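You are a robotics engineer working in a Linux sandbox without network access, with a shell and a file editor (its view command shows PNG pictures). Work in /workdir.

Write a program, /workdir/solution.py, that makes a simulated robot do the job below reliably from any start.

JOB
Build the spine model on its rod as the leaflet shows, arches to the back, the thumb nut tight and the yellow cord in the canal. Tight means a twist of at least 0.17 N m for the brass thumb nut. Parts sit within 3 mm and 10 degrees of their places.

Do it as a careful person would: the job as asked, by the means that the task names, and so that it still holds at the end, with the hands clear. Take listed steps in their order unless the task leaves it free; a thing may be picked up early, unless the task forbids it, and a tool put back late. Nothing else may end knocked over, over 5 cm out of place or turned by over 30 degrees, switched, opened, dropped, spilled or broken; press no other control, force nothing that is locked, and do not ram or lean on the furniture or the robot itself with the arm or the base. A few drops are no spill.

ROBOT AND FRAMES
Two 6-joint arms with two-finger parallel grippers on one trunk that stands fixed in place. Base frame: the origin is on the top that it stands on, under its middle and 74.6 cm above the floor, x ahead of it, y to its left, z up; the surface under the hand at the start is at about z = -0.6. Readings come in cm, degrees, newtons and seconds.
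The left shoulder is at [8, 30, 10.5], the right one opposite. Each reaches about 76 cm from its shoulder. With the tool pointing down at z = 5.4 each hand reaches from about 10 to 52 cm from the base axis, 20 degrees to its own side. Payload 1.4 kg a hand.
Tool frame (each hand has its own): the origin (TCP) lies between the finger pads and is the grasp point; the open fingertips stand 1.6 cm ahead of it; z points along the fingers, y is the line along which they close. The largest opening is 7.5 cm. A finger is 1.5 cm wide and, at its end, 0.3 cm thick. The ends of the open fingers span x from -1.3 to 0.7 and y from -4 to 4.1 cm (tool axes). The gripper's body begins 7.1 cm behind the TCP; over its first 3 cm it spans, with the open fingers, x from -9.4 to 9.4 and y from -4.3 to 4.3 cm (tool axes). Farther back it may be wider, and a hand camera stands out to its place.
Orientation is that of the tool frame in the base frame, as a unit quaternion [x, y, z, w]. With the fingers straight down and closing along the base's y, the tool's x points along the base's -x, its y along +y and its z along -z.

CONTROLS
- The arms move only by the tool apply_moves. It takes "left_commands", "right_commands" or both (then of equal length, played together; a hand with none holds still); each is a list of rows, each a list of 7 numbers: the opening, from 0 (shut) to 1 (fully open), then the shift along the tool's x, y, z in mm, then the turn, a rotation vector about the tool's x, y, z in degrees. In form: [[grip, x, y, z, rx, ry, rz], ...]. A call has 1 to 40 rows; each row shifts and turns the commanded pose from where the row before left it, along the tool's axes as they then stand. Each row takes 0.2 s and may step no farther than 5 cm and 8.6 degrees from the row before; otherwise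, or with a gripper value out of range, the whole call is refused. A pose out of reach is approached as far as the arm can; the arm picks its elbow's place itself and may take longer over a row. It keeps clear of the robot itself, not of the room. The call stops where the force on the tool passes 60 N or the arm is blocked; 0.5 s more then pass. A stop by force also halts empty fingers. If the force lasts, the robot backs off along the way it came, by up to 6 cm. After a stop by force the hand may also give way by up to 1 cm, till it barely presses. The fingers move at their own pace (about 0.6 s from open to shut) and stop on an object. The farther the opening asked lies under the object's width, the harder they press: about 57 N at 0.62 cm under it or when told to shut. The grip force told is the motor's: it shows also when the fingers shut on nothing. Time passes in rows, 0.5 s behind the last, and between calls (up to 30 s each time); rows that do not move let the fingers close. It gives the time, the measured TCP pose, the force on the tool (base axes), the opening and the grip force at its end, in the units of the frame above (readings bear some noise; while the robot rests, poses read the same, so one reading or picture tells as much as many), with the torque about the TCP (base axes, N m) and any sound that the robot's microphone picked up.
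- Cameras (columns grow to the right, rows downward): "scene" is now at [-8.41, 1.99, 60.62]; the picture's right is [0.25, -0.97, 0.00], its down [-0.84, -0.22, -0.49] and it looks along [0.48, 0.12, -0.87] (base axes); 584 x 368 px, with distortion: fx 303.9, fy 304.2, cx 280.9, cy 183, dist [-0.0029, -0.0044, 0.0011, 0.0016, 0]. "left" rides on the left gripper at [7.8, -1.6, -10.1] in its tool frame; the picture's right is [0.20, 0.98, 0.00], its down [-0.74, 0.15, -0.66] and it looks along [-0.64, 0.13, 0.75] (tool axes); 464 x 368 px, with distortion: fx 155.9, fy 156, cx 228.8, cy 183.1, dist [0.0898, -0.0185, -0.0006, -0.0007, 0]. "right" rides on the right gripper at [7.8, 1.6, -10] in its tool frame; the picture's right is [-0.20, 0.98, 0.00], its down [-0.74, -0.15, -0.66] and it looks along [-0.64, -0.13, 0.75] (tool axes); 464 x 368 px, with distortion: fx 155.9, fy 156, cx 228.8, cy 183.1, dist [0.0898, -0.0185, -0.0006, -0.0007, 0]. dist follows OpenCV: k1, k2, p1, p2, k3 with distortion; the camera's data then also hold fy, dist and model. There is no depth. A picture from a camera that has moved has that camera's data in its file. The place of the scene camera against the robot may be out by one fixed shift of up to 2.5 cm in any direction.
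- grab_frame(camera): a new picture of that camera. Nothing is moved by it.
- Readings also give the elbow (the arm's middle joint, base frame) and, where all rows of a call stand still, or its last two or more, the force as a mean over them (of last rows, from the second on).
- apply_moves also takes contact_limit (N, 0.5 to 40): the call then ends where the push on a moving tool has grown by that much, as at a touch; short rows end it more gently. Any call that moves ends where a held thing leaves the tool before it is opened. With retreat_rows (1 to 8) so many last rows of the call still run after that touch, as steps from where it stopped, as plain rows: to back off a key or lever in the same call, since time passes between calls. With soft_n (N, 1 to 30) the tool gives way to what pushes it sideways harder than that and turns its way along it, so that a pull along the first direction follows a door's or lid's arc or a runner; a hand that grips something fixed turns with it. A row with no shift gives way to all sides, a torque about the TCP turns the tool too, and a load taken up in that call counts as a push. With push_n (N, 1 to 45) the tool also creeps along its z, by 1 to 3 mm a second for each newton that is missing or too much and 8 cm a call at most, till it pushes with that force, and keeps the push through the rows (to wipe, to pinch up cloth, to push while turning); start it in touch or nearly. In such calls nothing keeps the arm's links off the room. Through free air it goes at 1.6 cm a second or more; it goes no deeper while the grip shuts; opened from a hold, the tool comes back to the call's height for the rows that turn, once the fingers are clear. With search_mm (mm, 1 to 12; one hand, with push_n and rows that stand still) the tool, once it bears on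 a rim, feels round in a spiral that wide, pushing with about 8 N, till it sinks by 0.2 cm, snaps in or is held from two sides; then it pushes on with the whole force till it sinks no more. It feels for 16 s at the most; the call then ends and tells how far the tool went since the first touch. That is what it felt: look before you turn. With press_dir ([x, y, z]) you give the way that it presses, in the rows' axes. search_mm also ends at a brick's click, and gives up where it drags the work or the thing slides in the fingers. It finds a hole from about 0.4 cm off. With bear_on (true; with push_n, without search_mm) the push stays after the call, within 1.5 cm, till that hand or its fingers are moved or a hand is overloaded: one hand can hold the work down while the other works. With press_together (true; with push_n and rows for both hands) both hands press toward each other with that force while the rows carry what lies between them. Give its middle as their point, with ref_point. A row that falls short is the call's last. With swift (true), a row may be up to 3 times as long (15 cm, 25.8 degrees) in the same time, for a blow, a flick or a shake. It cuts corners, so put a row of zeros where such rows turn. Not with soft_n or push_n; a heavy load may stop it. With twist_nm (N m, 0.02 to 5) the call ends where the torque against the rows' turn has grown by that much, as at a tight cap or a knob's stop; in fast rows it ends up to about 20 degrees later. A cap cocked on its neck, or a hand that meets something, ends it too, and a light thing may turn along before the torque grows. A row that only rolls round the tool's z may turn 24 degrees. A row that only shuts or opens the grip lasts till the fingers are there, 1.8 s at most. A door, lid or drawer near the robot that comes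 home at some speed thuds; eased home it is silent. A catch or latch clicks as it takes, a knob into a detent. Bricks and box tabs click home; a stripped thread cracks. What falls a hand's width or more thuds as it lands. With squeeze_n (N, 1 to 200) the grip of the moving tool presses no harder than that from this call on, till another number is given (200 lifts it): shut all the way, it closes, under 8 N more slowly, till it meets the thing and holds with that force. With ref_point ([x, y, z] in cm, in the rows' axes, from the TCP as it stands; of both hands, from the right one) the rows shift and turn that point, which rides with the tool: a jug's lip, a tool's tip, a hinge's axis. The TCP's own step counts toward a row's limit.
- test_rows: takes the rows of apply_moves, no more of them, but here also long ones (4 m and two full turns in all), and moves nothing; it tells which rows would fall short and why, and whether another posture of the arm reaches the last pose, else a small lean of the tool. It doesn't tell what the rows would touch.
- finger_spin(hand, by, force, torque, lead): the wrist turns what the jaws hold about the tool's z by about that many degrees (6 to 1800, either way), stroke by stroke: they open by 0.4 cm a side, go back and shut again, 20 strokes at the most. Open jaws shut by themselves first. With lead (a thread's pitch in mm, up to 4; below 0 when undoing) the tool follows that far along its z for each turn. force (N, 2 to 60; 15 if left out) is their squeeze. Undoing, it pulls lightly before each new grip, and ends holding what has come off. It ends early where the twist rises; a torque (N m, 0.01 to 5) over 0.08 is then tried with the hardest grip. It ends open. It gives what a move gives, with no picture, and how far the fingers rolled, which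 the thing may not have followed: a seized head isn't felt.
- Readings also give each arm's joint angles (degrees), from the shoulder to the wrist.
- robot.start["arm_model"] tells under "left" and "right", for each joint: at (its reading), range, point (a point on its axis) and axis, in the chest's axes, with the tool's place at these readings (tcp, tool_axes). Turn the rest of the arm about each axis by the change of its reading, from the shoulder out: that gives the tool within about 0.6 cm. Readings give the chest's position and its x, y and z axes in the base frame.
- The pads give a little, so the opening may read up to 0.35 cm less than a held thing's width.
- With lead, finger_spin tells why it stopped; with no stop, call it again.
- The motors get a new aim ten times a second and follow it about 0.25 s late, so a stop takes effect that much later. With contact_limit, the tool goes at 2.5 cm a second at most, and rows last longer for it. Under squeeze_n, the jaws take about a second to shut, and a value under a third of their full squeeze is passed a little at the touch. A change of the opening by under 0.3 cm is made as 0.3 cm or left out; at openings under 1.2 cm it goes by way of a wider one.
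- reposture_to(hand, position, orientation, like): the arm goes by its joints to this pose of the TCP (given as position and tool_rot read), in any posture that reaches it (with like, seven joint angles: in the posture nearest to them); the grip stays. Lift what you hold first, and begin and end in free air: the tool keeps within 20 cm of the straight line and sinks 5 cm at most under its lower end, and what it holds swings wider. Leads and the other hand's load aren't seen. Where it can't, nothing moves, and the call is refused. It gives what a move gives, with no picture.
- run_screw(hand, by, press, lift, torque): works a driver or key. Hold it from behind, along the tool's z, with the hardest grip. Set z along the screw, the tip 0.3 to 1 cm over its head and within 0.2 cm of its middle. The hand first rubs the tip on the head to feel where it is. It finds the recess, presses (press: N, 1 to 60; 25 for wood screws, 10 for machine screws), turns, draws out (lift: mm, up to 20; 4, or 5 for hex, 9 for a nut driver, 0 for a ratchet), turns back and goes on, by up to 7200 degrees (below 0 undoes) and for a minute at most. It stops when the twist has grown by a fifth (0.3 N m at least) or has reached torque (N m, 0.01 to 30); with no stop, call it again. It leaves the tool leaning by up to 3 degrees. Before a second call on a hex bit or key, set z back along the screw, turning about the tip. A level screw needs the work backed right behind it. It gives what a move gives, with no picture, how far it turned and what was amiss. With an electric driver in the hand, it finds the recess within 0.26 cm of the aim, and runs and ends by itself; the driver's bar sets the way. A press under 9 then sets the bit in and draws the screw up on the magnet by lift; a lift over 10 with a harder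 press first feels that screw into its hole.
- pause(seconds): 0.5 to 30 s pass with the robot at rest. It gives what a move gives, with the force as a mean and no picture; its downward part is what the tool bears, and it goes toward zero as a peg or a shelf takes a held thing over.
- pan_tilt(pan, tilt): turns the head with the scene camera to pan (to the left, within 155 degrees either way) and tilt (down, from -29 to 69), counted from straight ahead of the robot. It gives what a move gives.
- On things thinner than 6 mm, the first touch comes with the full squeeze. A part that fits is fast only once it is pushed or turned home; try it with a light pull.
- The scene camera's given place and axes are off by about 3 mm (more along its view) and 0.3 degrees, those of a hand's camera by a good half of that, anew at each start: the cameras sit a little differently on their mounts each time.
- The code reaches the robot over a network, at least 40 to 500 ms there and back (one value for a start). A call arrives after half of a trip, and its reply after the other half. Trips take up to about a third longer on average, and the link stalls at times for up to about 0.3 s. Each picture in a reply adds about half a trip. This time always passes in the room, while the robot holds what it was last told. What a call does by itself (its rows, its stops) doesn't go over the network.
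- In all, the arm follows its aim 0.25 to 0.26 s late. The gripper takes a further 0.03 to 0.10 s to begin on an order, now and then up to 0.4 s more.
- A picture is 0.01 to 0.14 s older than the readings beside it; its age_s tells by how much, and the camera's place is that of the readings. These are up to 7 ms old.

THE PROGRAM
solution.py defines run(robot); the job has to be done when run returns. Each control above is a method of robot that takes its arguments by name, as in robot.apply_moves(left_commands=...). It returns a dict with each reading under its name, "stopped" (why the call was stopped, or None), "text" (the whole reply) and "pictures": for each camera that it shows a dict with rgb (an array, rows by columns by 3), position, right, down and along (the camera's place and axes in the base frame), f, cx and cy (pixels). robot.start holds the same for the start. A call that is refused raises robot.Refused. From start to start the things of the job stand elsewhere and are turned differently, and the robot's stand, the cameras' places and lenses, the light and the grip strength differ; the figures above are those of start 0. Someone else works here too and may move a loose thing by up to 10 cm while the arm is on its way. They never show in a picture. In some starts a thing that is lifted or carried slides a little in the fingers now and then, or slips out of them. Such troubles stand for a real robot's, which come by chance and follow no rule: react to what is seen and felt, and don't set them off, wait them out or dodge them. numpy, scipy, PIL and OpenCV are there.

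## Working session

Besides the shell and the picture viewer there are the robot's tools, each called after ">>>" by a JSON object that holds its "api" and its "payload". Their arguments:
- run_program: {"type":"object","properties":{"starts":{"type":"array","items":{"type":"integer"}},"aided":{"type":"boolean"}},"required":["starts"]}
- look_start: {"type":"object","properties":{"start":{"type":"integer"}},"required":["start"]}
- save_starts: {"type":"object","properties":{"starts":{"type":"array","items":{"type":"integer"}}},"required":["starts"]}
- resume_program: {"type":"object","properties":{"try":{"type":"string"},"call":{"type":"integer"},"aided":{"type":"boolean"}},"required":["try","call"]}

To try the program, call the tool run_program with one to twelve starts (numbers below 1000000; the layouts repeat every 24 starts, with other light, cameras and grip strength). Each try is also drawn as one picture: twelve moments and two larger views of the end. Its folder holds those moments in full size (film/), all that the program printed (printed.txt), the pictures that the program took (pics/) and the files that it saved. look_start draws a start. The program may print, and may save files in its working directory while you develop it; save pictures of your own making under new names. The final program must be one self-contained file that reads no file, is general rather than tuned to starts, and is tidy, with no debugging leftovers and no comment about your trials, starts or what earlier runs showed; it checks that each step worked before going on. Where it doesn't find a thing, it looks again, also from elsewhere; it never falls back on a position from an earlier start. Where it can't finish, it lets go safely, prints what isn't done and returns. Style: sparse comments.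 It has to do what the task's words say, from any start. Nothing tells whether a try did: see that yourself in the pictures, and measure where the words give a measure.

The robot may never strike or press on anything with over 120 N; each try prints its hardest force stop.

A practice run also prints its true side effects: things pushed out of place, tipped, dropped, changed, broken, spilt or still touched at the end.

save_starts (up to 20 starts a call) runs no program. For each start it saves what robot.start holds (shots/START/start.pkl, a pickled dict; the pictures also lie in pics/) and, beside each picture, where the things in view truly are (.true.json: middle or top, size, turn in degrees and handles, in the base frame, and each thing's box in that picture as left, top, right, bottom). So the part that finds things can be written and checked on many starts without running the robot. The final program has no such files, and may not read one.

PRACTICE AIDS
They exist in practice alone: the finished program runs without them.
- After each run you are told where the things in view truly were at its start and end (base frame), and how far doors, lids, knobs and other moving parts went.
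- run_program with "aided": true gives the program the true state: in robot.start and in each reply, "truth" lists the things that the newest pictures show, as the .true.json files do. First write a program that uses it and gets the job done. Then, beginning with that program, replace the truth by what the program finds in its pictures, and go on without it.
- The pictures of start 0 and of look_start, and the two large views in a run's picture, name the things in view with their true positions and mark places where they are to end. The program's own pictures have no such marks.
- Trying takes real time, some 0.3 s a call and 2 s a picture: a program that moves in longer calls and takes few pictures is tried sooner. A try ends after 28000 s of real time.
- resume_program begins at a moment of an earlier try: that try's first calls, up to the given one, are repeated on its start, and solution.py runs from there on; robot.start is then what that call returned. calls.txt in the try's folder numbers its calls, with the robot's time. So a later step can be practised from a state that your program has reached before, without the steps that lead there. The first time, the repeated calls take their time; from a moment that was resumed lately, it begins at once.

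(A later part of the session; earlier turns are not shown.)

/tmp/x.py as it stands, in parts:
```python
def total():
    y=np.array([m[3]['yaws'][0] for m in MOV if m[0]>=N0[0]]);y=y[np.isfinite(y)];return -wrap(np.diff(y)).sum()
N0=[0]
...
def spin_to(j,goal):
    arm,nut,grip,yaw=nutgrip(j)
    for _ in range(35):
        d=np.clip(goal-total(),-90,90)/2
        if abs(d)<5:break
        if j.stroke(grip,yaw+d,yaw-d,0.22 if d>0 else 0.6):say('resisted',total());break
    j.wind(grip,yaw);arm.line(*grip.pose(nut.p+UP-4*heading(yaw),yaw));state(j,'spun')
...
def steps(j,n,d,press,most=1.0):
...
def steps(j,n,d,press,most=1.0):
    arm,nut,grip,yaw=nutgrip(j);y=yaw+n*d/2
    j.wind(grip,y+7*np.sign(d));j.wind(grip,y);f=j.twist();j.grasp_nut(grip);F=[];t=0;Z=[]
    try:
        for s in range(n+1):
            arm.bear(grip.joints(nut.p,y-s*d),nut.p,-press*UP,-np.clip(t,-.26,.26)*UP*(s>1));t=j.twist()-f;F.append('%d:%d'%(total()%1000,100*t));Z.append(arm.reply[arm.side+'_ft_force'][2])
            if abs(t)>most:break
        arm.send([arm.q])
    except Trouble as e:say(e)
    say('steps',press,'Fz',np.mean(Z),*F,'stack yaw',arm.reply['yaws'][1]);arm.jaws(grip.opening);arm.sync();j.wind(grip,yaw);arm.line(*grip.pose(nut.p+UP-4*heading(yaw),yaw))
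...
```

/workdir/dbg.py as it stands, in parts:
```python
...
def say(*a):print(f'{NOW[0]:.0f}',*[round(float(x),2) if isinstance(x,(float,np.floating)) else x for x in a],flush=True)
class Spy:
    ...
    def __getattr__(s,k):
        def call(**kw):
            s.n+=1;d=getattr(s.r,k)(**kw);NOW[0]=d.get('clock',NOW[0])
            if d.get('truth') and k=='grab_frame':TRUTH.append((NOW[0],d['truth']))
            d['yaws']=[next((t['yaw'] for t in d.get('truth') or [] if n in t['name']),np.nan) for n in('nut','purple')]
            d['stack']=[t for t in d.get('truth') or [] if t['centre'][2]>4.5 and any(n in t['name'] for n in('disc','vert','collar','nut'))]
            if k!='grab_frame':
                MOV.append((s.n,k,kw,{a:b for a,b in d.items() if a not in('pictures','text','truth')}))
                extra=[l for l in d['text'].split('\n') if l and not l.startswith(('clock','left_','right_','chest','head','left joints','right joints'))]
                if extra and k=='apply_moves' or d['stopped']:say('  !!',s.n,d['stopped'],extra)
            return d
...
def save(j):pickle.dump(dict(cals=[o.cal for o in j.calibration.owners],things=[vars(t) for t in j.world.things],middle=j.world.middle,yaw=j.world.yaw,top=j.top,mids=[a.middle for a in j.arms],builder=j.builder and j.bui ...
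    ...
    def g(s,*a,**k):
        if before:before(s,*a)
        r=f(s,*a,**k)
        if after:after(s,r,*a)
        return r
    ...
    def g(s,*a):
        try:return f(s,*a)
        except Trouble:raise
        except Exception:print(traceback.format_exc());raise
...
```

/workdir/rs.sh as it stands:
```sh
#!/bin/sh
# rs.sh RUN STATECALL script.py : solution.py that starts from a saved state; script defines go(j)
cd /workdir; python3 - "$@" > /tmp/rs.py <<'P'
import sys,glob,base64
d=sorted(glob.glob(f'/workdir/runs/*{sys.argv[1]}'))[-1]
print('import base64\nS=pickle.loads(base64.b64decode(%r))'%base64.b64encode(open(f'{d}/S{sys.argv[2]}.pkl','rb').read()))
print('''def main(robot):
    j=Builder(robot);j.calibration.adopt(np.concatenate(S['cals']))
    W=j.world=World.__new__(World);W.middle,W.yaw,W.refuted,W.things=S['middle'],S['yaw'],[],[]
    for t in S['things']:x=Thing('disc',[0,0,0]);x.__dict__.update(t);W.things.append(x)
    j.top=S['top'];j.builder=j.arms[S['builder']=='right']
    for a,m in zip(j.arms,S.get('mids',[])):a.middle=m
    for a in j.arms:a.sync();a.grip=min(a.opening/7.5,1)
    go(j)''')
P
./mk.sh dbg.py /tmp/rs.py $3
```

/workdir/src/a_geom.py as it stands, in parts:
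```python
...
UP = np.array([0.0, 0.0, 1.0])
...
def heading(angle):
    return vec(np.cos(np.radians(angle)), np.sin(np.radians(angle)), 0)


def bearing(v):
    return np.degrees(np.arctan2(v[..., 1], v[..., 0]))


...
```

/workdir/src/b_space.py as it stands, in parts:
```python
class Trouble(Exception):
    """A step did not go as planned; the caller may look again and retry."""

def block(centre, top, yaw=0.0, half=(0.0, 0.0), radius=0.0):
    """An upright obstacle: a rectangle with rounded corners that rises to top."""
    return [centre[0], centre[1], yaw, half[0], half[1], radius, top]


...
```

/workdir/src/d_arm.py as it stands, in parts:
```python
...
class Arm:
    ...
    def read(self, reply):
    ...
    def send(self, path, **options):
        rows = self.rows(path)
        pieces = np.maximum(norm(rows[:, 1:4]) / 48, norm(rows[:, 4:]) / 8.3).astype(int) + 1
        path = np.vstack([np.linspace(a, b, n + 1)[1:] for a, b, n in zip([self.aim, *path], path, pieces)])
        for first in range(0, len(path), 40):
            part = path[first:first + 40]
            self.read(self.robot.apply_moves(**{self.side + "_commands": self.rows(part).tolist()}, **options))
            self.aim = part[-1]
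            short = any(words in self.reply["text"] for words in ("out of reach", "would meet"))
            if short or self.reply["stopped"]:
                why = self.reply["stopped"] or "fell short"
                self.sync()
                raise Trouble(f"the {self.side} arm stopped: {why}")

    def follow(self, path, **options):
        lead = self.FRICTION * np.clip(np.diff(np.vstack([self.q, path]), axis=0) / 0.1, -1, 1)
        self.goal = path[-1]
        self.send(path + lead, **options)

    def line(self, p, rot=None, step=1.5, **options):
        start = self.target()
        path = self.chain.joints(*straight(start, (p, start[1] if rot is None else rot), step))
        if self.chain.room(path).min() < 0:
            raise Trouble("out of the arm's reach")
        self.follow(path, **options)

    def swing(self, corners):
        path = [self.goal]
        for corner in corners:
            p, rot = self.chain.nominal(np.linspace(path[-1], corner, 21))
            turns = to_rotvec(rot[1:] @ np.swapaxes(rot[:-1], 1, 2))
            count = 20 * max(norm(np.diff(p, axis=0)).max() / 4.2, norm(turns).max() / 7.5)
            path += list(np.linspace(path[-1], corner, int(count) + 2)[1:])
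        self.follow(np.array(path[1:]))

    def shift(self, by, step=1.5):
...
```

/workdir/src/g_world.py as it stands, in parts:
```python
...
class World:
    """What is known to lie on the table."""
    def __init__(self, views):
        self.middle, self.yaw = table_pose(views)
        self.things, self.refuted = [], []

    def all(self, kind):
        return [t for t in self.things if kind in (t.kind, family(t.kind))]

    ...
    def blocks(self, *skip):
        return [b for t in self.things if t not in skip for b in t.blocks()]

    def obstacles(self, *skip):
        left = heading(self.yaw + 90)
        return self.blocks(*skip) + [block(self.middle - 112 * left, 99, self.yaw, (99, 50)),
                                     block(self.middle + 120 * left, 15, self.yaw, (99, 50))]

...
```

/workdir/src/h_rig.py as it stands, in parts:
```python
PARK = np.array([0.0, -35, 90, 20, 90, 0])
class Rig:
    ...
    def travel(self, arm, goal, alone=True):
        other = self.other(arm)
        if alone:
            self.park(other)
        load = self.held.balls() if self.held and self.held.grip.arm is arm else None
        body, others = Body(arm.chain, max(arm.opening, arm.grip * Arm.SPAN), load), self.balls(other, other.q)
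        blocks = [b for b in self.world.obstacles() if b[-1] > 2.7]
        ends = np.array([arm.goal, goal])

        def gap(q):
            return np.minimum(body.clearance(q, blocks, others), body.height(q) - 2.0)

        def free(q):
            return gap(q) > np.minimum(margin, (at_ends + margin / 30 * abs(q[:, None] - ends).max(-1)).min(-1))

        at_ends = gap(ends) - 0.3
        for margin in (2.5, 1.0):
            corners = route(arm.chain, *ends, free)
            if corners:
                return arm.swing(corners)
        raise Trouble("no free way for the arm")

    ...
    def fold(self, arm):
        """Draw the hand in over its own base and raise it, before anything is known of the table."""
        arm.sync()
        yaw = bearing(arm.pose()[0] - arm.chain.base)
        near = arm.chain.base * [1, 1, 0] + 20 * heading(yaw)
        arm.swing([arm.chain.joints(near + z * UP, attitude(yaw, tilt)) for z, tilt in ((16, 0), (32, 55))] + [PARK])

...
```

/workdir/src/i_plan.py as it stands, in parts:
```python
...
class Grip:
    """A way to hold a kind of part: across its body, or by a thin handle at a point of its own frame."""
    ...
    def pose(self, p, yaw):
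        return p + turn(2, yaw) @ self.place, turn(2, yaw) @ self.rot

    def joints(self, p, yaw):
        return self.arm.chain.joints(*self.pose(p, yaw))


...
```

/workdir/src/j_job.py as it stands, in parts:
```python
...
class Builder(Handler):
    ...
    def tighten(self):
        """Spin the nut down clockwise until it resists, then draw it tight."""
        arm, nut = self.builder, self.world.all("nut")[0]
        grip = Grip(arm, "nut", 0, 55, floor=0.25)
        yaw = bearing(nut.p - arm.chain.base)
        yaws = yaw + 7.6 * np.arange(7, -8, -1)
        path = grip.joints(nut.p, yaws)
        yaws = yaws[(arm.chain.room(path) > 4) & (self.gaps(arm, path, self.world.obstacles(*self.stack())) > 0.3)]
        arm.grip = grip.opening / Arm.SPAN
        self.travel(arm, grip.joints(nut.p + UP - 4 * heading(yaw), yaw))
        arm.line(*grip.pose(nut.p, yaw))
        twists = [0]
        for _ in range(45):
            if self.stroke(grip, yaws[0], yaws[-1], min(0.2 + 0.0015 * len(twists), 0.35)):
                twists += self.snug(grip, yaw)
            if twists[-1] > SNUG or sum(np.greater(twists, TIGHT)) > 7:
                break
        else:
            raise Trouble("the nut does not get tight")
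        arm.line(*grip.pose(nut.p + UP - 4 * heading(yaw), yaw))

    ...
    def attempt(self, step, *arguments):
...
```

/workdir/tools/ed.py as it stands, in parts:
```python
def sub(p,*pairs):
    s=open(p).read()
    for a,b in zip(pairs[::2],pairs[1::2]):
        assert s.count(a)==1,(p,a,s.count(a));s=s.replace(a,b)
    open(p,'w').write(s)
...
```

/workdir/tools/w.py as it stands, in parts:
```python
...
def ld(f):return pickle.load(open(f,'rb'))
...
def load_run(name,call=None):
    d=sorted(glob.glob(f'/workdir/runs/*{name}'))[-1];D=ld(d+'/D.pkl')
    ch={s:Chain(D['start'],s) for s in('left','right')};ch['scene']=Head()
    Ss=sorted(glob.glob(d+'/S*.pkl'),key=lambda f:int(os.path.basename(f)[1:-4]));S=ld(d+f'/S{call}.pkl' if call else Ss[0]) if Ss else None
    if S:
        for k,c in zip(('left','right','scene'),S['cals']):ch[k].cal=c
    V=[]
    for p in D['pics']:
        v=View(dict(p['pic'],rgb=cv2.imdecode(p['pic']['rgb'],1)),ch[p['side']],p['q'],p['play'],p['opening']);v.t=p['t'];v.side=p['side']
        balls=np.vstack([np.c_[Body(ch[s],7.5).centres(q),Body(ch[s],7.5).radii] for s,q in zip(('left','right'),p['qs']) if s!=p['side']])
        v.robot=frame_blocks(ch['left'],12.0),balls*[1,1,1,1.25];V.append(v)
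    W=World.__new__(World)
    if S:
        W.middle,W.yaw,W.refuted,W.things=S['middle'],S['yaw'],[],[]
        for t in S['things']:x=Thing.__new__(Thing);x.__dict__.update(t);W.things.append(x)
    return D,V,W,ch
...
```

>>> {"api": "resume_program", "payload": {"try": "041_start111", "call": 411, "aided": true}}

```text
start 111: the program ran to its end; ended at 1286 s after 395 calls; force stops 0; side effects: none; picture: runs/051_start111/film.png
truly, at the start (base frame, cm): spinal disc middle [53.7, -31.6, -0.4], turned 20.0 degrees; red tipped vertebra middle [39.8, 16.0, 0.4], turned -76.0 degrees; spinal disc middle [36.8, -55.5, -0.4], turned 14.0 degrees; orange tipped vertebra middle [20.0, -3.8, 0.4], turned -41.0 degrees; spinal disc middle [25.7, -30.1, -0.4], turned -159.0 degrees; yellow tipped vertebra middle [19.7, 33.7, 0.4], turned 55.0 degrees; spinal disc middle [55.1, -14.3, -0.4], turned -39.0 degrees; green tipped vertebra middle [41.4, 4.1, 0.4], turned 86.0 degrees; spinal disc middle [24.1, -58.0, -0.4], turned 2.0 degrees; blue tipped vertebra middle [36.7, 31.0, 0.4], turned -69.0 degrees; spinal disc middle [49.0, -23.8, -0.4], turned 29.0 degrees; purple tipped vertebra middle [25.6, 14.2, 0.3], turned 160.0 degrees; black collar middle [38.9, -32.0, -0.4], turned 72.0 degrees; spinal cord model middle [59.6, -50.0, 0.0], turned -169.0 degrees; brass thumb nut middle [28.7, -47.4, -0.1], turned 85.0 degrees; leaflet middle [59.7, 15.7, 12.4], turned -81.0 degrees
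truly, at the end (base frame, cm): spinal disc middle [35.8, -12.4, 11.7], turned 90.0 degrees; red tipped vertebra middle [38.4, -12.4, 6.8], turned -92.0 degrees; spinal disc middle [35.8, -12.4, 18.1], turned 89.0 degrees; orange tipped vertebra middle [38.5, -12.4, 10.1], turned -91.0 degrees; spinal disc middle [35.8, -12.4, 14.9], turned -91.0 degrees; yellow tipped vertebra middle [38.6, -12.4, 13.4], turned -90.0 degrees; green tipped vertebra middle [38.6, -12.4, 16.6], turned -90.0 degrees; spinal disc middle [35.8, -12.4, 21.3], turned 88.0 degrees; blue tipped vertebra middle [38.6, -12.4, 19.7], turned -91.0 degrees; spinal disc middle [35.8, -12.4, 8.4], turned 90.0 degrees; purple tipped vertebra middle [38.6, -12.5, 22.8], turned -92.0 degrees; black collar middle [35.7, -12.3, 24.3], turned 72.0 degrees; spinal cord model middle [59.6, -50.0, 0.0], turned -169.0 degrees; brass thumb nut middle [35.8, -12.4, 25.5], turned -103.0 degrees; spine stand middle [37.0, -12.4, 12.8], turned -90.0 degrees
```

```bash
cd /workdir; grep -E "resisted|steps|spun" runs/051_start111/printed.txt | cut -c1-260
```

```text
1030 spun tot 2250.0 tilt 0000000000000 yaw -1 0 0 0 0 -1 0 -1 -1 -1 -2 -18 z [23.9, 24.8] [24.8, 26.2]
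1060 steps 0 Fz 0.28 250:0 259:6 268:12 277:12 286:10 295:11 304:6 313:10 322:12 331:16 stack yaw -83.0
1094 steps 0 Fz 0.95 331:-16 339:0 346:7 355:5 362:7 370:5 378:7 386:14 394:4 402:3 stack yaw -83.0
1124 steps 0 Fz 1.93 402:0 405:14 408:11 411:21 414:16 417:17 420:15 423:15 425:48 stack yaw -86.0
1153 steps 0 Fz 1.18 425:10 422:-2 420:-9 417:-4 413:-6 410:-6 408:-5 404:-6 401:-6 stack yaw -85.0
1190 steps -6 Fz -5.22 402:-16 403:10 406:3 409:4 411:14 415:11 418:13 421:11 424:10 428:9 430:11 433:42 stack yaw -94.0
1220 steps -6 Fz -5.72 433:-3 431:-2 428:-8 425:-4 422:-8 419:-14 416:-11 413:-8 410:-7 stack yaw -91.0
1250 steps 20 Fz 19.32 410:0 412:14 415:21 419:17 422:25 425:17 428:19 431:49 432:88 stack yaw -93.0
1281 steps 20 Fz 18.22 432:3 430:-15 426:-14 423:-15 421:-13 418:-13 414:-13 411:-17 408:-11 stack yaw -92.0
```

```bash
cd /workdir; python3 - <<'EOF'
s=open('/tmp/g.py').read();open('/workdir/x12.py','w').write(s[:s.index('def go')].replace("F.append('%d:%d'%(total()%1000,100*t))","F.append('%d:%d'%((total()+arm.reply['yaws'][1]-Y0[0])%1000,100*t))")+'Y0=[0]\n')
EOF
sed -i "s/for n in('nut','purple')\]/for n in('nut','purple','spine stand')]/" dbg.py
cat > /tmp/g.py <<'EOF'
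def go(j):
    j.rod_known=True;j.attempt(j.mount,'nut');N0[0]=j.robot.n
    spin_to(j,2090);Y0[0]=j.builder.reply['yaws'][1]
    steps(j,14,4,20,.7);steps(j,18,3,20,.7);steps(j,10,2,20,.7)
    steps(j,18,-3,20);steps(j,12,-4,20)
EOF
cat x10.py x12.py /tmp/g.py > /tmp/x.py; ./rs.sh 041_start117 416 /tmp/x.py
```

```text
(no output)
```

>>> {"api": "resume_program", "payload": {"try": "041_start117", "call": 416, "aided": true}}

```text
start 117: the program ran to its end; ended at 1263 s after 363 calls; force stops 0; side effects: none; picture: runs/052_start117/film.png
truly, at the start (base frame, cm): spinal disc middle [36.8, -6.6, 0.0], turned -92.0 degrees; red tipped vertebra middle [42.1, 54.2, 0.8], turned -47.0 degrees; spinal disc middle [14.6, -8.4, 0.0], turned 141.0 degrees; orange tipped vertebra middle [28.6, 36.1, 0.8], turned 0.0 degrees; spinal disc middle [30.5, -20.2, 0.0], turned 0.0 degrees; yellow tipped vertebra middle [24.6, 64.0, 0.8], turned -27.0 degrees; spinal disc middle [26.1, 6.2, 0.0], turned 134.0 degrees; green tipped vertebra middle [41.7, 37.9, 0.8], turned -48.0 degrees; spinal disc middle [9.0, 5.5, 0.0], turned -123.0 degrees; blue tipped vertebra middle [37.6, 71.3, 0.8], turned -5.0 degrees; spinal disc middle [21.1, -24.8, 0.0], turned -178.0 degrees; purple tipped vertebra middle [21.6, 50.4, 0.7], turned 82.0 degrees; black collar middle [23.3, 19.0, 0.0], turned 93.0 degrees; spinal cord model middle [52.7, -3.6, 0.4], turned -121.0 degrees; brass thumb nut middle [44.9, 5.7, 0.3], turned 122.0 degrees; spine stand middle [35.4, 20.1, 13.2], turned -90.0 degrees
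truly, at the end (base frame, cm): spinal disc middle [34.2, 20.1, 8.9], turned -89.0 degrees; red tipped vertebra middle [36.9, 20.1, 7.2], turned -90.0 degrees; spinal disc middle [34.2, 20.1, 15.4], turned -90.0 degrees; orange tipped vertebra middle [36.8, 20.1, 10.5], turned -90.0 degrees; spinal disc middle [34.2, 20.1, 18.6], turned 90.0 degrees; yellow tipped vertebra middle [36.9, 20.1, 13.8], turned -89.0 degrees; green tipped vertebra middle [36.9, 20.0, 17.0], turned -91.0 degrees; spinal disc middle [34.1, 20.1, 12.2], turned -90.0 degrees; blue tipped vertebra middle [36.9, 20.1, 20.2], turned -90.0 degrees; spinal disc middle [34.2, 20.1, 21.7], turned -89.0 degrees; purple tipped vertebra middle [37.0, 20.2, 23.3], turned -89.0 degrees; black collar middle [34.1, 20.1, 24.8], turned 158.0 degrees; spinal cord model middle [52.7, -3.6, 0.4], turned -121.0 degrees; brass thumb nut middle [34.2, 20.1, 25.9], turned -154.0 degrees; spine stand middle [35.4, 20.1, 13.2], turned -90.0 degrees; leaflet middle [60.8, 47.6, 12.8], turned -92.0 degrees
```

```bash
cd /workdir; grep -E "resisted|steps|spun|stopped" runs/052_start117/printed.txt | grep -v '!!' | cut -c1-260
```

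```text
1028 spun tot 2090.0 tilt 00000000000000 yaw 1 0 1 0 0 1 0 -1 1 0 2 2 69 z [24.3, 25.2] [25.2, 26.6]
1069 steps 20 Fz 17.26 80:-11 83:3 87:3 92:0 95:0 99:-1 103:3 107:1 111:0 114:2 119:3 123:6 126:8 130:8 133:12 stack yaw -89.0
1124 steps 20 Fz 17.19 126:-21 126:8 129:12 132:20 135:14 138:16 140:18 143:25 147:23 149:22 152:25 155:24 158:30 161:33 163:26 166:34 167:37 168:28 168:25 stack yaw -89.0
1161 steps 20 Fz 17.9 168:1 168:7 168:1 168:0 168:2 168:-2 168:0 168:-3 168:-3 168:-25 167:-15 stack yaw -89.0
1216 steps 20 Fz 16.82 167:17 167:25 168:22 168:14 168:-11 167:-26 163:-12 160:-9 156:-5 154:-5 150:-2 147:-4 144:-10 142:-20 139:-16 135:-16 133:-14 129:-12 126:-6 stack yaw -89.0
1258 steps 20 Fz 18.5 129:19 128:-10 124:-10 120:-10 116:-4 112:-7 108:-9 103:-5 100:-6 96:-5 92:-11 87:-6 84:-4 stack yaw -89.0
```

```bash
cd /workdir; cat > /tmp/t.py <<'EOF'
exec(open('/workdir/tools/w.py').read())
D=ld('runs/051_start111/D.pkl');M=[m for m in D['mov'] if m[1]=='pause']
for i,(n,k,kw,r) in enumerate(M):
    if i in (*range(28,32),*range(43,55),*range(71,75)):print(n,r['yaws'],r['right_ft_force'],r['right_wrist_torque'],r['right_opening'],r['right_gripper_force'],r['right_position'],np.array(r['right_joint angles'])[[0,5,6]])
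D=ld('runs/052_start117/D.pkl');M=[m for m in D['mov'] if m[1]=='pause']
for n,k,kw,r in M[28:47:2]:print(n,r['yaws'],r['left_ft_force'],r['left_wrist_torque'],r['left_opening'],r['left_gripper_force'],r['left_position'],np.array(r['left_joint angles'])[[0,5,6]])
EOF
python3 /tmp/t.py
```

```text
233 [-112.0, -84.0] [2.0, 0.5, 2.8] [-0.16, -0.04, 0.2] 2.33 60.0 [35.7, -12.68, 27.66] [25.6 78.4 -8.1]
235 [-115.0, -84.0] [-0.8, -0.3, 1.1] [-0.07, -0.11, 0.19] 2.33 60.1 [35.69, -12.62, 27.65] [27.3 82.2 -5.3]
237 [-118.0, -84.0] [-0.6, -0.1, 2.4] [-0.09, -0.1, 0.19] 2.33 60.0 [35.66, -12.58, 27.63] [28.7 85.5 -3. ]
239 [-120.0, -86.0] [-1.0, -2.3, 1.7] [0.09, -0.1, 0.49] 2.33 59.7 [35.4, -12.29, 27.56] [30.8 89.4 -0.3]
281 [-97.0, -85.0] [0.0, 2.2, -6.7] [-0.02, 0.0, -0.05] 2.36 59.7 [35.71, -12.71, 27.89] [ 20.3  64.4 -18.5]
283 [-98.0, -86.0] [-1.0, -1.4, -3.6] [0.0, -0.16, 0.19] 2.36 60.5 [35.53, -12.44, 27.9] [ 21.8  67.  -16.4]
285 [-101.0, -87.0] [1.5, 0.4, -4.1] [-0.15, -0.05, 0.13] 2.36 60.3 [35.51, -12.47, 27.89] [ 23.1  70.7 -13.5]
287 [-104.0, -88.0] [0.4, 0.4, -3.0] [-0.23, -0.03, 0.14] 2.36 60.2 [35.4, -12.36, 27.89] [ 24.6  73.7 -11.2]
289 [-106.0, -88.0] [0.1, -0.1, -3.6] [-0.14, -0.17, 0.24] 2.36 60.0 [35.36, -12.25, 27.9] [26.  77.1 -8.7]
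291 [-110.0, -88.0] [0.1, 1.2, -4.2] [-0.17, -0.12, 0.22] 2.36 60.4 [35.34, -12.24, 27.88] [27.6 81.2 -5.7]
293 [-113.0, -88.0] [-0.2, 0.8, -3.7] [-0.13, -0.1, 0.24] 2.36 59.5 [35.32, -12.19, 27.88] [29.1 84.6 -3.2]
295 [-116.0, -88.0] [0.5, 0.5, -4.0] [0.02, -0.12, 0.22] 2.36 60.0 [35.28, -12.11, 27.85] [30.9 88.9 -0.2]
297 [-119.0, -88.0] [1.7, 1.7, -6.0] [-0.22, 0.04, 0.22] 2.36 60.1 [35.26, -12.08, 27.83] [32.3 92.3  2.3]
299 [-123.0, -91.0] [2.1, 0.9, -8.2] [-0.19, 0.1, 0.2] 2.36 60.3 [35.37, -12.24, 27.82] [33.6 96.4  5.2]
301 [-125.0, -92.0] [1.7, 0.9, -8.1] [-0.1, 0.01, 0.22] 2.36 60.3 [35.35, -12.13, 27.77] [ 35.2 100.    7.6]
303 [-128.0, -94.0] [0.0, -1.6, -7.5] [-0.05, 0.02, 0.5] 2.36 60.1 [35.21, -12.13, 27.72] [ 36.8 103.6  10.1]
355 [-120.0, -92.0] [-0.4, 0.2, 19.3] [0.1, -0.32, 0.18] 2.26 60.1 [35.17, -12.39, 26.4] [27.7 81.7 -4.8]
357 [-123.0, -92.0] [-0.2, -0.5, 19.0] [0.22, -0.27, 0.19] 2.26 59.2 [35.11, -12.29, 26.34] [29.2 85.1 -2.2]
359 [-126.0, -92.0] [1.3, -0.3, 19.4] [0.14, -0.05, 0.49] 2.26 59.6 [35.09, -12.24, 26.32] [30.8 88.8  0.4]
361 [-127.0, -93.0] [0.1, -2.9, 16.4] [0.34, -0.18, 0.85] 2.26 59.9 [34.99, -12.16, 26.29] [31.9 91.   1.5]
225 [135.0, -89.0, -90.0] [2.5, -2.3, 17.7] [-0.08, -0.18, 0.31] 2.24 53.6 [33.58, 20.62, 25.51] [14.4 80.9 -4.9]
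229 [129.0, -89.0, -90.0] [0.0, -1.2, 15.2] [-0.07, -0.34, 0.39] 2.24 54.1 [33.66, 20.72, 25.55] [ 10.8  73.4 -10.8]
233 [124.0, -89.0, -90.0] [0.4, -2.2, 15.1] [-0.04, -0.3, 0.4] 2.24 53.9 [33.72, 20.76, 25.62] [  7.7  66.6 -16.5]
237 [122.0, -89.0, -90.0] [-0.7, -1.6, 15.5] [-0.03, -0.29, 0.34] 2.31 54.2 [33.76, 20.85, 25.66] [  4.7  59.8 -23.5]
249 [122.0, -89.0, -90.0] [0.9, -1.5, 1.2] [-0.02, 0.04, 0.05] 3.74 0.0 [33.6, 20.31, 27.06] [ 24.4 101.6  10.1]
254 [122.0, -89.0, -90.0] [1.2, -2.3, 18.1] [0.03, -0.23, 0.12] 2.38 54.0 [33.49, 20.53, 25.73] [23.2 99.6  8.4]
258 [122.0, -89.0, -90.0] [2.7, -1.5, 16.7] [-0.02, -0.31, 0.05] 2.38 54.2 [33.44, 20.57, 25.46] [20.8 94.5  4.3]
262 [122.0, -89.0, -90.0] [-0.8, -0.8, 18.5] [-0.04, -0.39, 0.03] 2.35 53.8 [33.4, 20.63, 25.42] [18.4 89.4  0.4]
266 [122.0, -89.0, -90.0] [-1.6, -0.2, 17.7] [0.02, -0.36, 0.02] 2.35 53.7 [33.37, 20.73, 25.42] [15.6 83.7 -3.9]
270 [122.0, -89.0, -90.0] [-1.5, -0.1, 16.4] [-0.01, -0.4, -0.2] 2.28 53.8 [33.33, 20.88, 25.42] [13.  78.3 -8.4]
```

```bash
cd /workdir
cat > /tmp/g.py <<'EOF'
def nutgrip(j):
    arm,nut=j.builder,j.world.all('nut')[0];grip=Grip(arm,'nut',0,55,floor=0.1);grip.place[0]+=0.45;yaw=bearing(nut.p-arm.chain.base)
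    arm.grip=grip.opening/7.5;j.travel(arm,grip.joints(nut.p+UP-4*heading(yaw),yaw));arm.line(*grip.pose(nut.p,yaw))
    return arm,nut,grip,yaw
def go(j):
    j.rod_known=True;j.attempt(j.mount,'nut');N0[0]=j.robot.n
    spin_to(j,2090);Y0[0]=j.builder.reply['yaws'][1];say('call',j.robot.n);save(j)
    steps(j,14,4,10,.55);steps(j,18,3,10,.55);steps(j,18,3,10,.55)
    steps(j,18,-3,10)
EOF
sed -i "s/F.append('%d:%d'%((total()+arm.reply\['yaws'\]\[1\]-Y0\[0\])%1000,100\*t))/F.append('%d:%d(%d)'%((total()+arm.reply['yaws'][1]-Y0[0])%1000,100*t,100*arm.opening-200))/" x12.py
cat x10.py x12.py /tmp/g.py > /tmp/x.py; ./rs.sh 041_start117 416 /tmp/x.py
```

```text
(no output)
```

>>> {"api": "resume_program", "payload": {"try": "041_start117", "call": 416, "aided": true}}

```text
start 117: the program ran to its end; ended at 1231 s after 337 calls; force stops 0; side effects: none; picture: runs/053_start117/film.png
truly, at the start (base frame, cm): spinal disc middle [36.8, -6.6, 0.0], turned -92.0 degrees; red tipped vertebra middle [42.1, 54.2, 0.8], turned -47.0 degrees; spinal disc middle [14.6, -8.4, 0.0], turned 141.0 degrees; orange tipped vertebra middle [28.6, 36.1, 0.8], turned 0.0 degrees; spinal disc middle [30.5, -20.2, 0.0], turned 0.0 degrees; yellow tipped vertebra middle [24.6, 64.0, 0.8], turned -27.0 degrees; spinal disc middle [26.1, 6.2, 0.0], turned 134.0 degrees; green tipped vertebra middle [41.7, 37.9, 0.8], turned -48.0 degrees; spinal disc middle [9.0, 5.5, 0.0], turned -123.0 degrees; blue tipped vertebra middle [37.6, 71.3, 0.8], turned -5.0 degrees; spinal disc middle [21.1, -24.8, 0.0], turned -178.0 degrees; purple tipped vertebra middle [21.6, 50.4, 0.7], turned 82.0 degrees; black collar middle [23.3, 19.0, 0.0], turned 93.0 degrees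; spinal cord model middle [52.7, -3.6, 0.4], turned -121.0 degrees; brass thumb nut middle [44.9, 5.7, 0.3], turned 122.0 degrees; spine stand middle [35.4, 20.1, 13.2], turned -90.0 degrees
truly, at the end (base frame, cm): spinal disc middle [34.2, 20.1, 8.9], turned -89.0 degrees; red tipped vertebra middle [36.9, 20.1, 7.2], turned -90.0 degrees; spinal disc middle [34.2, 20.1, 15.4], turned -90.0 degrees; orange tipped vertebra middle [36.9, 20.1, 10.5], turned -90.0 degrees; spinal disc middle [34.2, 20.1, 18.6], turned 90.0 degrees; yellow tipped vertebra middle [36.9, 20.1, 13.8], turned -89.0 degrees; green tipped vertebra middle [37.0, 20.0, 17.0], turned -91.0 degrees; spinal disc middle [34.1, 20.1, 12.2], turned -90.0 degrees; blue tipped vertebra middle [37.0, 20.0, 20.2], turned -90.0 degrees; spinal disc middle [34.2, 20.0, 21.7], turned -89.0 degrees; purple tipped vertebra middle [37.0, 20.1, 23.3], turned -89.0 degrees; black collar middle [34.2, 20.1, 24.8], turned 157.0 degrees; spinal cord model middle [52.7, -3.6, 0.4], turned -121.0 degrees; brass thumb nut middle [34.2, 20.1, 25.9], turned 163.0 degrees; spine stand middle [35.4, 20.1, 13.2], turned -90.0 degrees; leaflet middle [60.8, 47.6, 12.8], turned -92.0 degrees
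```

```bash
cd /workdir; grep -E "resisted|steps|spun|stopped| call" runs/053_start117/printed.txt | grep -v '!!' | cut -c1-330
```

```text
746 == mount nut call 2
1022 spun tot 2090.0 tilt 00000000000000 yaw 1 0 1 0 1 2 1 -1 1 0 2 2 69 z [24.3, 25.2] [25.2, 26.6]
1022 call 149
1063 steps 10 Fz 9.65 80:4(21) 83:7(21) 87:3(21) 92:8(21) 96:5(21) 100:2(21) 104:7(21) 108:10(21) 112:6(21) 115:9(21) 120:10(21) 124:14(21) 128:12(21) 132:18(21) 135:14(21) stack yaw -89.0
1117 steps 10 Fz 9.66 135:-14(27) 131:-5(21) 132:9(21) 135:18(21) 138:16(21) 140:17(21) 143:19(21) 146:25(21) 149:23(21) 152:19(21) 154:24(21) 157:24(21) 160:31(21) 162:31(24) 165:37(24) 166:34(24) 168:29(24) 168:31(27) 169:29(31) stack yaw -90.0
1172 steps 10 Fz 9.31 169:8(21) 169:32(24) 170:40(24) 170:32(27) 171:29(31) 171:28(35) 171:24(35) 171:19(38) 171:14(38) 171:5(38) 171:0(35) 171:-3(35) 171:-10(31) 171:-10(27) 171:-20(24) 171:-4(24) 171:24(24) 171:34(24) 172:36(27) stack yaw -90.0
1226 steps 10 Fz 9.79 172:28(27) 172:26(24) 173:22(21) 172:-13(21) 171:-32(24) 168:-31(24) 166:-28(24) 162:-23(24) 159:-26(24) 156:-21(24) 153:-23(24) 150:-18(24) 146:-17(21) 143:-16(21) 140:-21(21) 136:-5(21) 135:-11(21) 132:-8(21) 128:-4(21) stack yaw -89.0
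```

```bash
cd /workdir
python3 - <<'EOF'
exec(open('tools/ed.py').read())
sub('src/j_job.py','''        grip = Grip(arm, "nut", 0, 55, floor=0.25)
''','''        grip = Grip(arm, "nut", 0, 55, floor=0.15)
        grip.place[0] += 0.4  # the pads cover the whole of two flats
''')
sub('src/b_space.py','''

def block(centre''','''

class Knock(Trouble):
    """The arm has met something hard."""


def block(centre''')
sub('src/d_arm.py','''                raise Trouble(f"the {self.side} arm stopped: {why}")''',
'''                raise (Knock if "force" in why or "blocked" in why else Trouble)(f"the {self.side} arm stopped: {why}")''',
'''    def swing(self, corners):
''','''    def swing(self, corners, knocks):
        """Move through these postures; after a knock, note its place as an obstacle and go back."""
''',
'''        self.follow(np.array(path[1:]))
''','''        path = np.array(path)
        try:
            self.follow(path[1:])
        except Knock:
            p = self.pose()[0]
            knocks.append(block(p, p[2] + 10, radius=6))
            self.follow(path[abs(path - self.q).max(1).argmin()::-1])
            raise
''')
sub('src/h_rig.py','return arm.swing(corners)','return arm.swing(corners, self.world.knocks)',
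'(32, 55))] + [PARK])','(32, 55))] + [PARK], [])')
sub('src/g_world.py','self.things, self.refuted = [], []','self.things, self.refuted, self.knocks = [], [], []',
'''        return self.blocks(*skip) + [block(self.middle - 112 * left, 99, self.yaw, (99, 50)),
                                     block(self.middle + 120 * left, 15, self.yaw, (99, 50))]''',
'''        furniture = [block(self.middle + side * left, top, self.yaw, (99, 50)) for side, top in ((-112, 99), (120, 15))]
        return self.blocks(*skip) + furniture + self.knocks''')
sub('rs.sh',"W.middle,W.yaw,W.refuted,W.things=","W.knocks=[];W.middle,W.yaw,W.refuted,W.things=")
sub('tools/w.py',"W=World.__new__(World)","W=World.__new__(World);W.knocks=[]")
EOF
cat tools/mock.py; grep -h "left the tool\|slipped\|slid in" runs/0[2-4]*/printed.txt | grep -v '!!' | cut -c1-90 | sort | uniq -c; grep -B3 -m1 "!!.*left the tool" runs/0[234]*/printed.txt | cut -c6-150
```

```text
import sys;sys.path.insert(0,'tools')
import w;from w import *
class Mock:
    class Refused(Exception):pass
    def __init__(s,st):
        s.start=st;s.ch={k:Chain(st,k) for k in('left','right')};s.d=dict(st);s.d['text']='';s.q={k:np.array(st[k+'_joint angles'],float)[JOINTS] for k in s.ch};s.P={k:s.ch[k].nominal(s.q[k]) for k in s.ch};s.calls=0;s.width=0;s.tw=0
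    def out(s,k):
        a=s.ch[k].nominal_joints(*s.P[k]);q=s.q[k]=np.clip(s.q[k],a-Arm.FRICTION,a+Arm.FRICTION);s.d[k+'_joint angles']=np.insert(q,2,0);s.d[k+'_position']=s.ch[k].nominal(q)[0];return dict(s.d)
    def apply_moves(s,**kw):
        for k in s.ch:
            for r in kw.get(k+'_commands',[]):
                assert norm(r[1:4])<50 and norm(r[4:])<8.6 and 0<=r[0]<=1,r
                p,R=s.P[k];s.P[k]=p+R@r[1:4]/10,R@from_rotvec(r[4:]);s.d[k+'_opening']=r[0]*7.5 or s.width;s.d['clock']+=.2;s.out(k)
        s.d['clock']+=.8;s.calls+=1;s.tw+='twist_nm' in kw;return dict(s.d,stopped='the torque grew' if 'twist_nm' in kw and s.tw>=10 else None)
    def reposture_to(s,hand,position,orientation):s.P[hand]=np.array(position),Rotation.from_quat(orientation).as_matrix();s.d['clock']+=.8;s.calls+=1;return s.out(hand)
    def pause(s,seconds):return dict(s.d)
    def pan_tilt(s,pan,tilt):return dict(s.d)
    def grab_frame(s,camera):return s.start
def same(view,mask,t,*a):return Thing(t.kind,t.p,t.yaw,.9*(t.kind!='vertebra'),t.shape.colours)
w.locate=w.identify=same;w.rod_place=lambda v,p,*a:(LOG.append(f'rod{len(v)}'),p)[1];World.search=World.review=World.name_vertebrae=lambda *a:[]
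LOG=[]
class B(Builder):
    def survey(s):
        for a in s.arms:s.fold(a)
        W=s.world=World.__new__(World);W.middle,W.yaw,T=s.layout;W.things=[same(0,0,Thing(*t)) for t in T];W.refuted=[]
        for k in W.missing():
            if k not in FIXTURES:
                k=next(c for c in TIPS if not W.all(c)) if k=='vertebra' else k;s.builder=s.arms[0];t=same(0,0,Thing(k,vec(20,-10,0)));sp,c=s.free_spots(t);t.p=sp[c[:,0].argmin(),0];W.things.append(t)
        return []
    def calibrate(s,*a):return 0
    def explore(s):pass
    def snug(s,*a):super().snug(*a);return [.4]
    def gauge(s,*a):return 2.4
    def pick(s,t,g):s.robot.width=g.width;LOG.append(f'{t.kind[:2]}{g.arm.side[0].upper()}{g.tilt}'+('*%.0f'%g.cost)*int(g.cost>abs(g.tilt)/40+.1) if (g.twist,g.tilt) not in((0,50),(0,55)) or g.arm is not s.builder else '.');super().pick(t,g)
    def recover(s):raise RuntimeError
def one(n,layout=None):
    m=Mock(ld(f'shots/{n%24}/start.pkl'));job=B(m);job.layout=layout or ld('v/layouts.pkl')[n];LOG.clear();t0=time.time()
    try:
        job.prepare()
        for k in ORDER:
            try:job.mount(k)
            except Trouble as e:
                LOG.append(f'<<{k}: {e}>>');job.held=None;job.world.things=[t for t in job.world.things if t.kind!=k or k=='disc'];job.world.things.append(Thing(k,job.stand.p+job.top*UP,job.stand.yaw));job.top+=SHAPES[k].height
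        m.width=2.3;job.tighten();job.lay_cord();job.park(job.builder)
    except Trouble as e:LOG.append(f'<<{e}>>')
    print(n,job.builder.side[0],round(m.d['clock']),m.calls,round(time.time()-t0),' '.join(LOG).replace(' .','.'),flush=True);return job
if __name__=='__main__':
    for n in map(int,sys.argv[1:]):one(n)
      1 <run_path>.Trouble: the left arm stopped: stopped in row 1 (left hand): the held thing lef
      3 Trouble: the left arm stopped: stopped in row 4 (left hand): the held thing left the tool;
      1 Trouble: the right arm stopped: stopped in row 3 (right hand): the held thing left the too
      1 Trouble: the right arm stopped: stopped in row 4 (right hand): the held thing left the too
      2 Trying again: the left arm stopped: stopped in row 4 (left hand): the held thing left the 
      1 Trying again: the left arm stopped: stopped in row 9 (left hand): the held thing left the 
036_start52/printed.txt-599  pick green left 180 -20 open 4.43 off [-0.09  0.    0.03]
036_start52/printed.txt-611  put [31. 49.] 90.0
036_start52/printed.txt-619  look 69 green True [31.25 49.26] [0.12 0.35] 90.61 0.76 (array([31.3, 52.2,  1.1]), 0.0, 0)
036_start52/printed.txt:627   !! 360 stopped in row 4 (left hand): the held thing left the tool; the commanded pose is now the measured one ['sto

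037_start70/printed.txt-678  look 70 disc False [ 13.67 -24.78] [ 0.   -0.18] -10.55 0.95 (array([ 13.9, -24.5,   0.2]), -102.0, 0)
037_start70/printed.txt-692  look 72 disc True [ 13.91 -24.74] [0.24 0.04] -11.36 0.9 (array([ 13.9, -24.5,   0.2]), -102.0, 0)
037_start70/printed.txt-704  pick disc left 45 44 open 3.93 off [-0.12  0.   -0.07]
037_start70/printed.txt:707   !! 334 stopped in row 9 (left hand): the held thing left the tool; the commanded pose is now the measured one ['sto

038_start114/printed.txt-210 explored sta(35,-19)0.82 lea(64,1)0.91 hol(41,-59)0.74 yel(25,29)0.82 red(36,13)0.81 gre(42,-6)0.80 ora(20,-14)0.82 
038_start114/printed.txt-217  look 35 cord True [ 16.66 -65.89] [ 0.18 -0.03] -4.8 0.82 (array([ 19.9, -65.9,   1.1]), -95.0, 90)
038_start114/printed.txt-225  pick cord right 0 0 open 1.08 off [-0.14 -0.   -0.07]
038_start114/printed.txt:231   !! 88 stopped in row 3 (right hand): the held thing left the tool; the commanded pose is now the measured one ['st

040_start109/printed.txt-264  pick red left 180 0 open 5.02 off [-0.04 -0.   -0.02]
040_start109/printed.txt-276  put [31.  45.5] 330.0
040_start109/printed.txt-285  look 32 red True [31.22 45.59] [0.19 0.09] 329.85 0.87 (array([33. , 44.1,  1.2]), -120.0, 0)
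040_start109/printed.txt:297   !! 111 stopped in row 4 (left hand): the held thing left the tool; the commanded pose is now the measured one ['st

040_start138/printed.txt-515  pick orange left 0 0 open 4.82 off [-0.13 -0.   -0.55]
040_start138/printed.txt-525  put [27.5  7. ] 60.0
040_start138/printed.txt-536  look 66 orange True [27.11  7.21] [-0.43  0.27] 59.78 0.82 (array([29.4,  9.3,  1.1]), -30.0, 0)
040_start138/printed.txt:547   !! 241 stopped in row 4 (right hand): the held thing left the tool; the commanded pose is now the measured one ['s

041_start113/printed.txt-220  pick red left 180 0 open 5.08 off [ 0.07  0.   -0.03]
041_start113/printed.txt-229  put [41.5 38.5] 315.0
041_start113/printed.txt-238  look 35 red True [41.57 38.86] [0.2  0.21] 314.94 0.87 (array([44. , 36.9,  0.8]), -135.0, 0)
041_start113/printed.txt:248   !! 118 stopped in row 4 (left hand): the held thing left the tool; the commanded pose is now the measured one ['st

047_start117/printed.txt-1164 snug 0.39
047_start117/printed.txt-1164 snug [ 0.   -0.15  0.09  0.1   0.2   0.17  0.18  0.23  0.21  0.23  0.33  0.27  0.27  0.35  0.33  0.32  0.39  0.3   
047_start117/printed.txt-1164  tot 2167.0 tilt 00000000000000 yaw 1 0 1 0 0 1 0 -1 0 0 1 0 68 z [24.3, 25.2] [25.2, 26.6]
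047_start117/printed.txt:1182   !! 266 stopped in row 1 (left hand): the held thing left the tool; the commanded pose is now the measured one ['s
```

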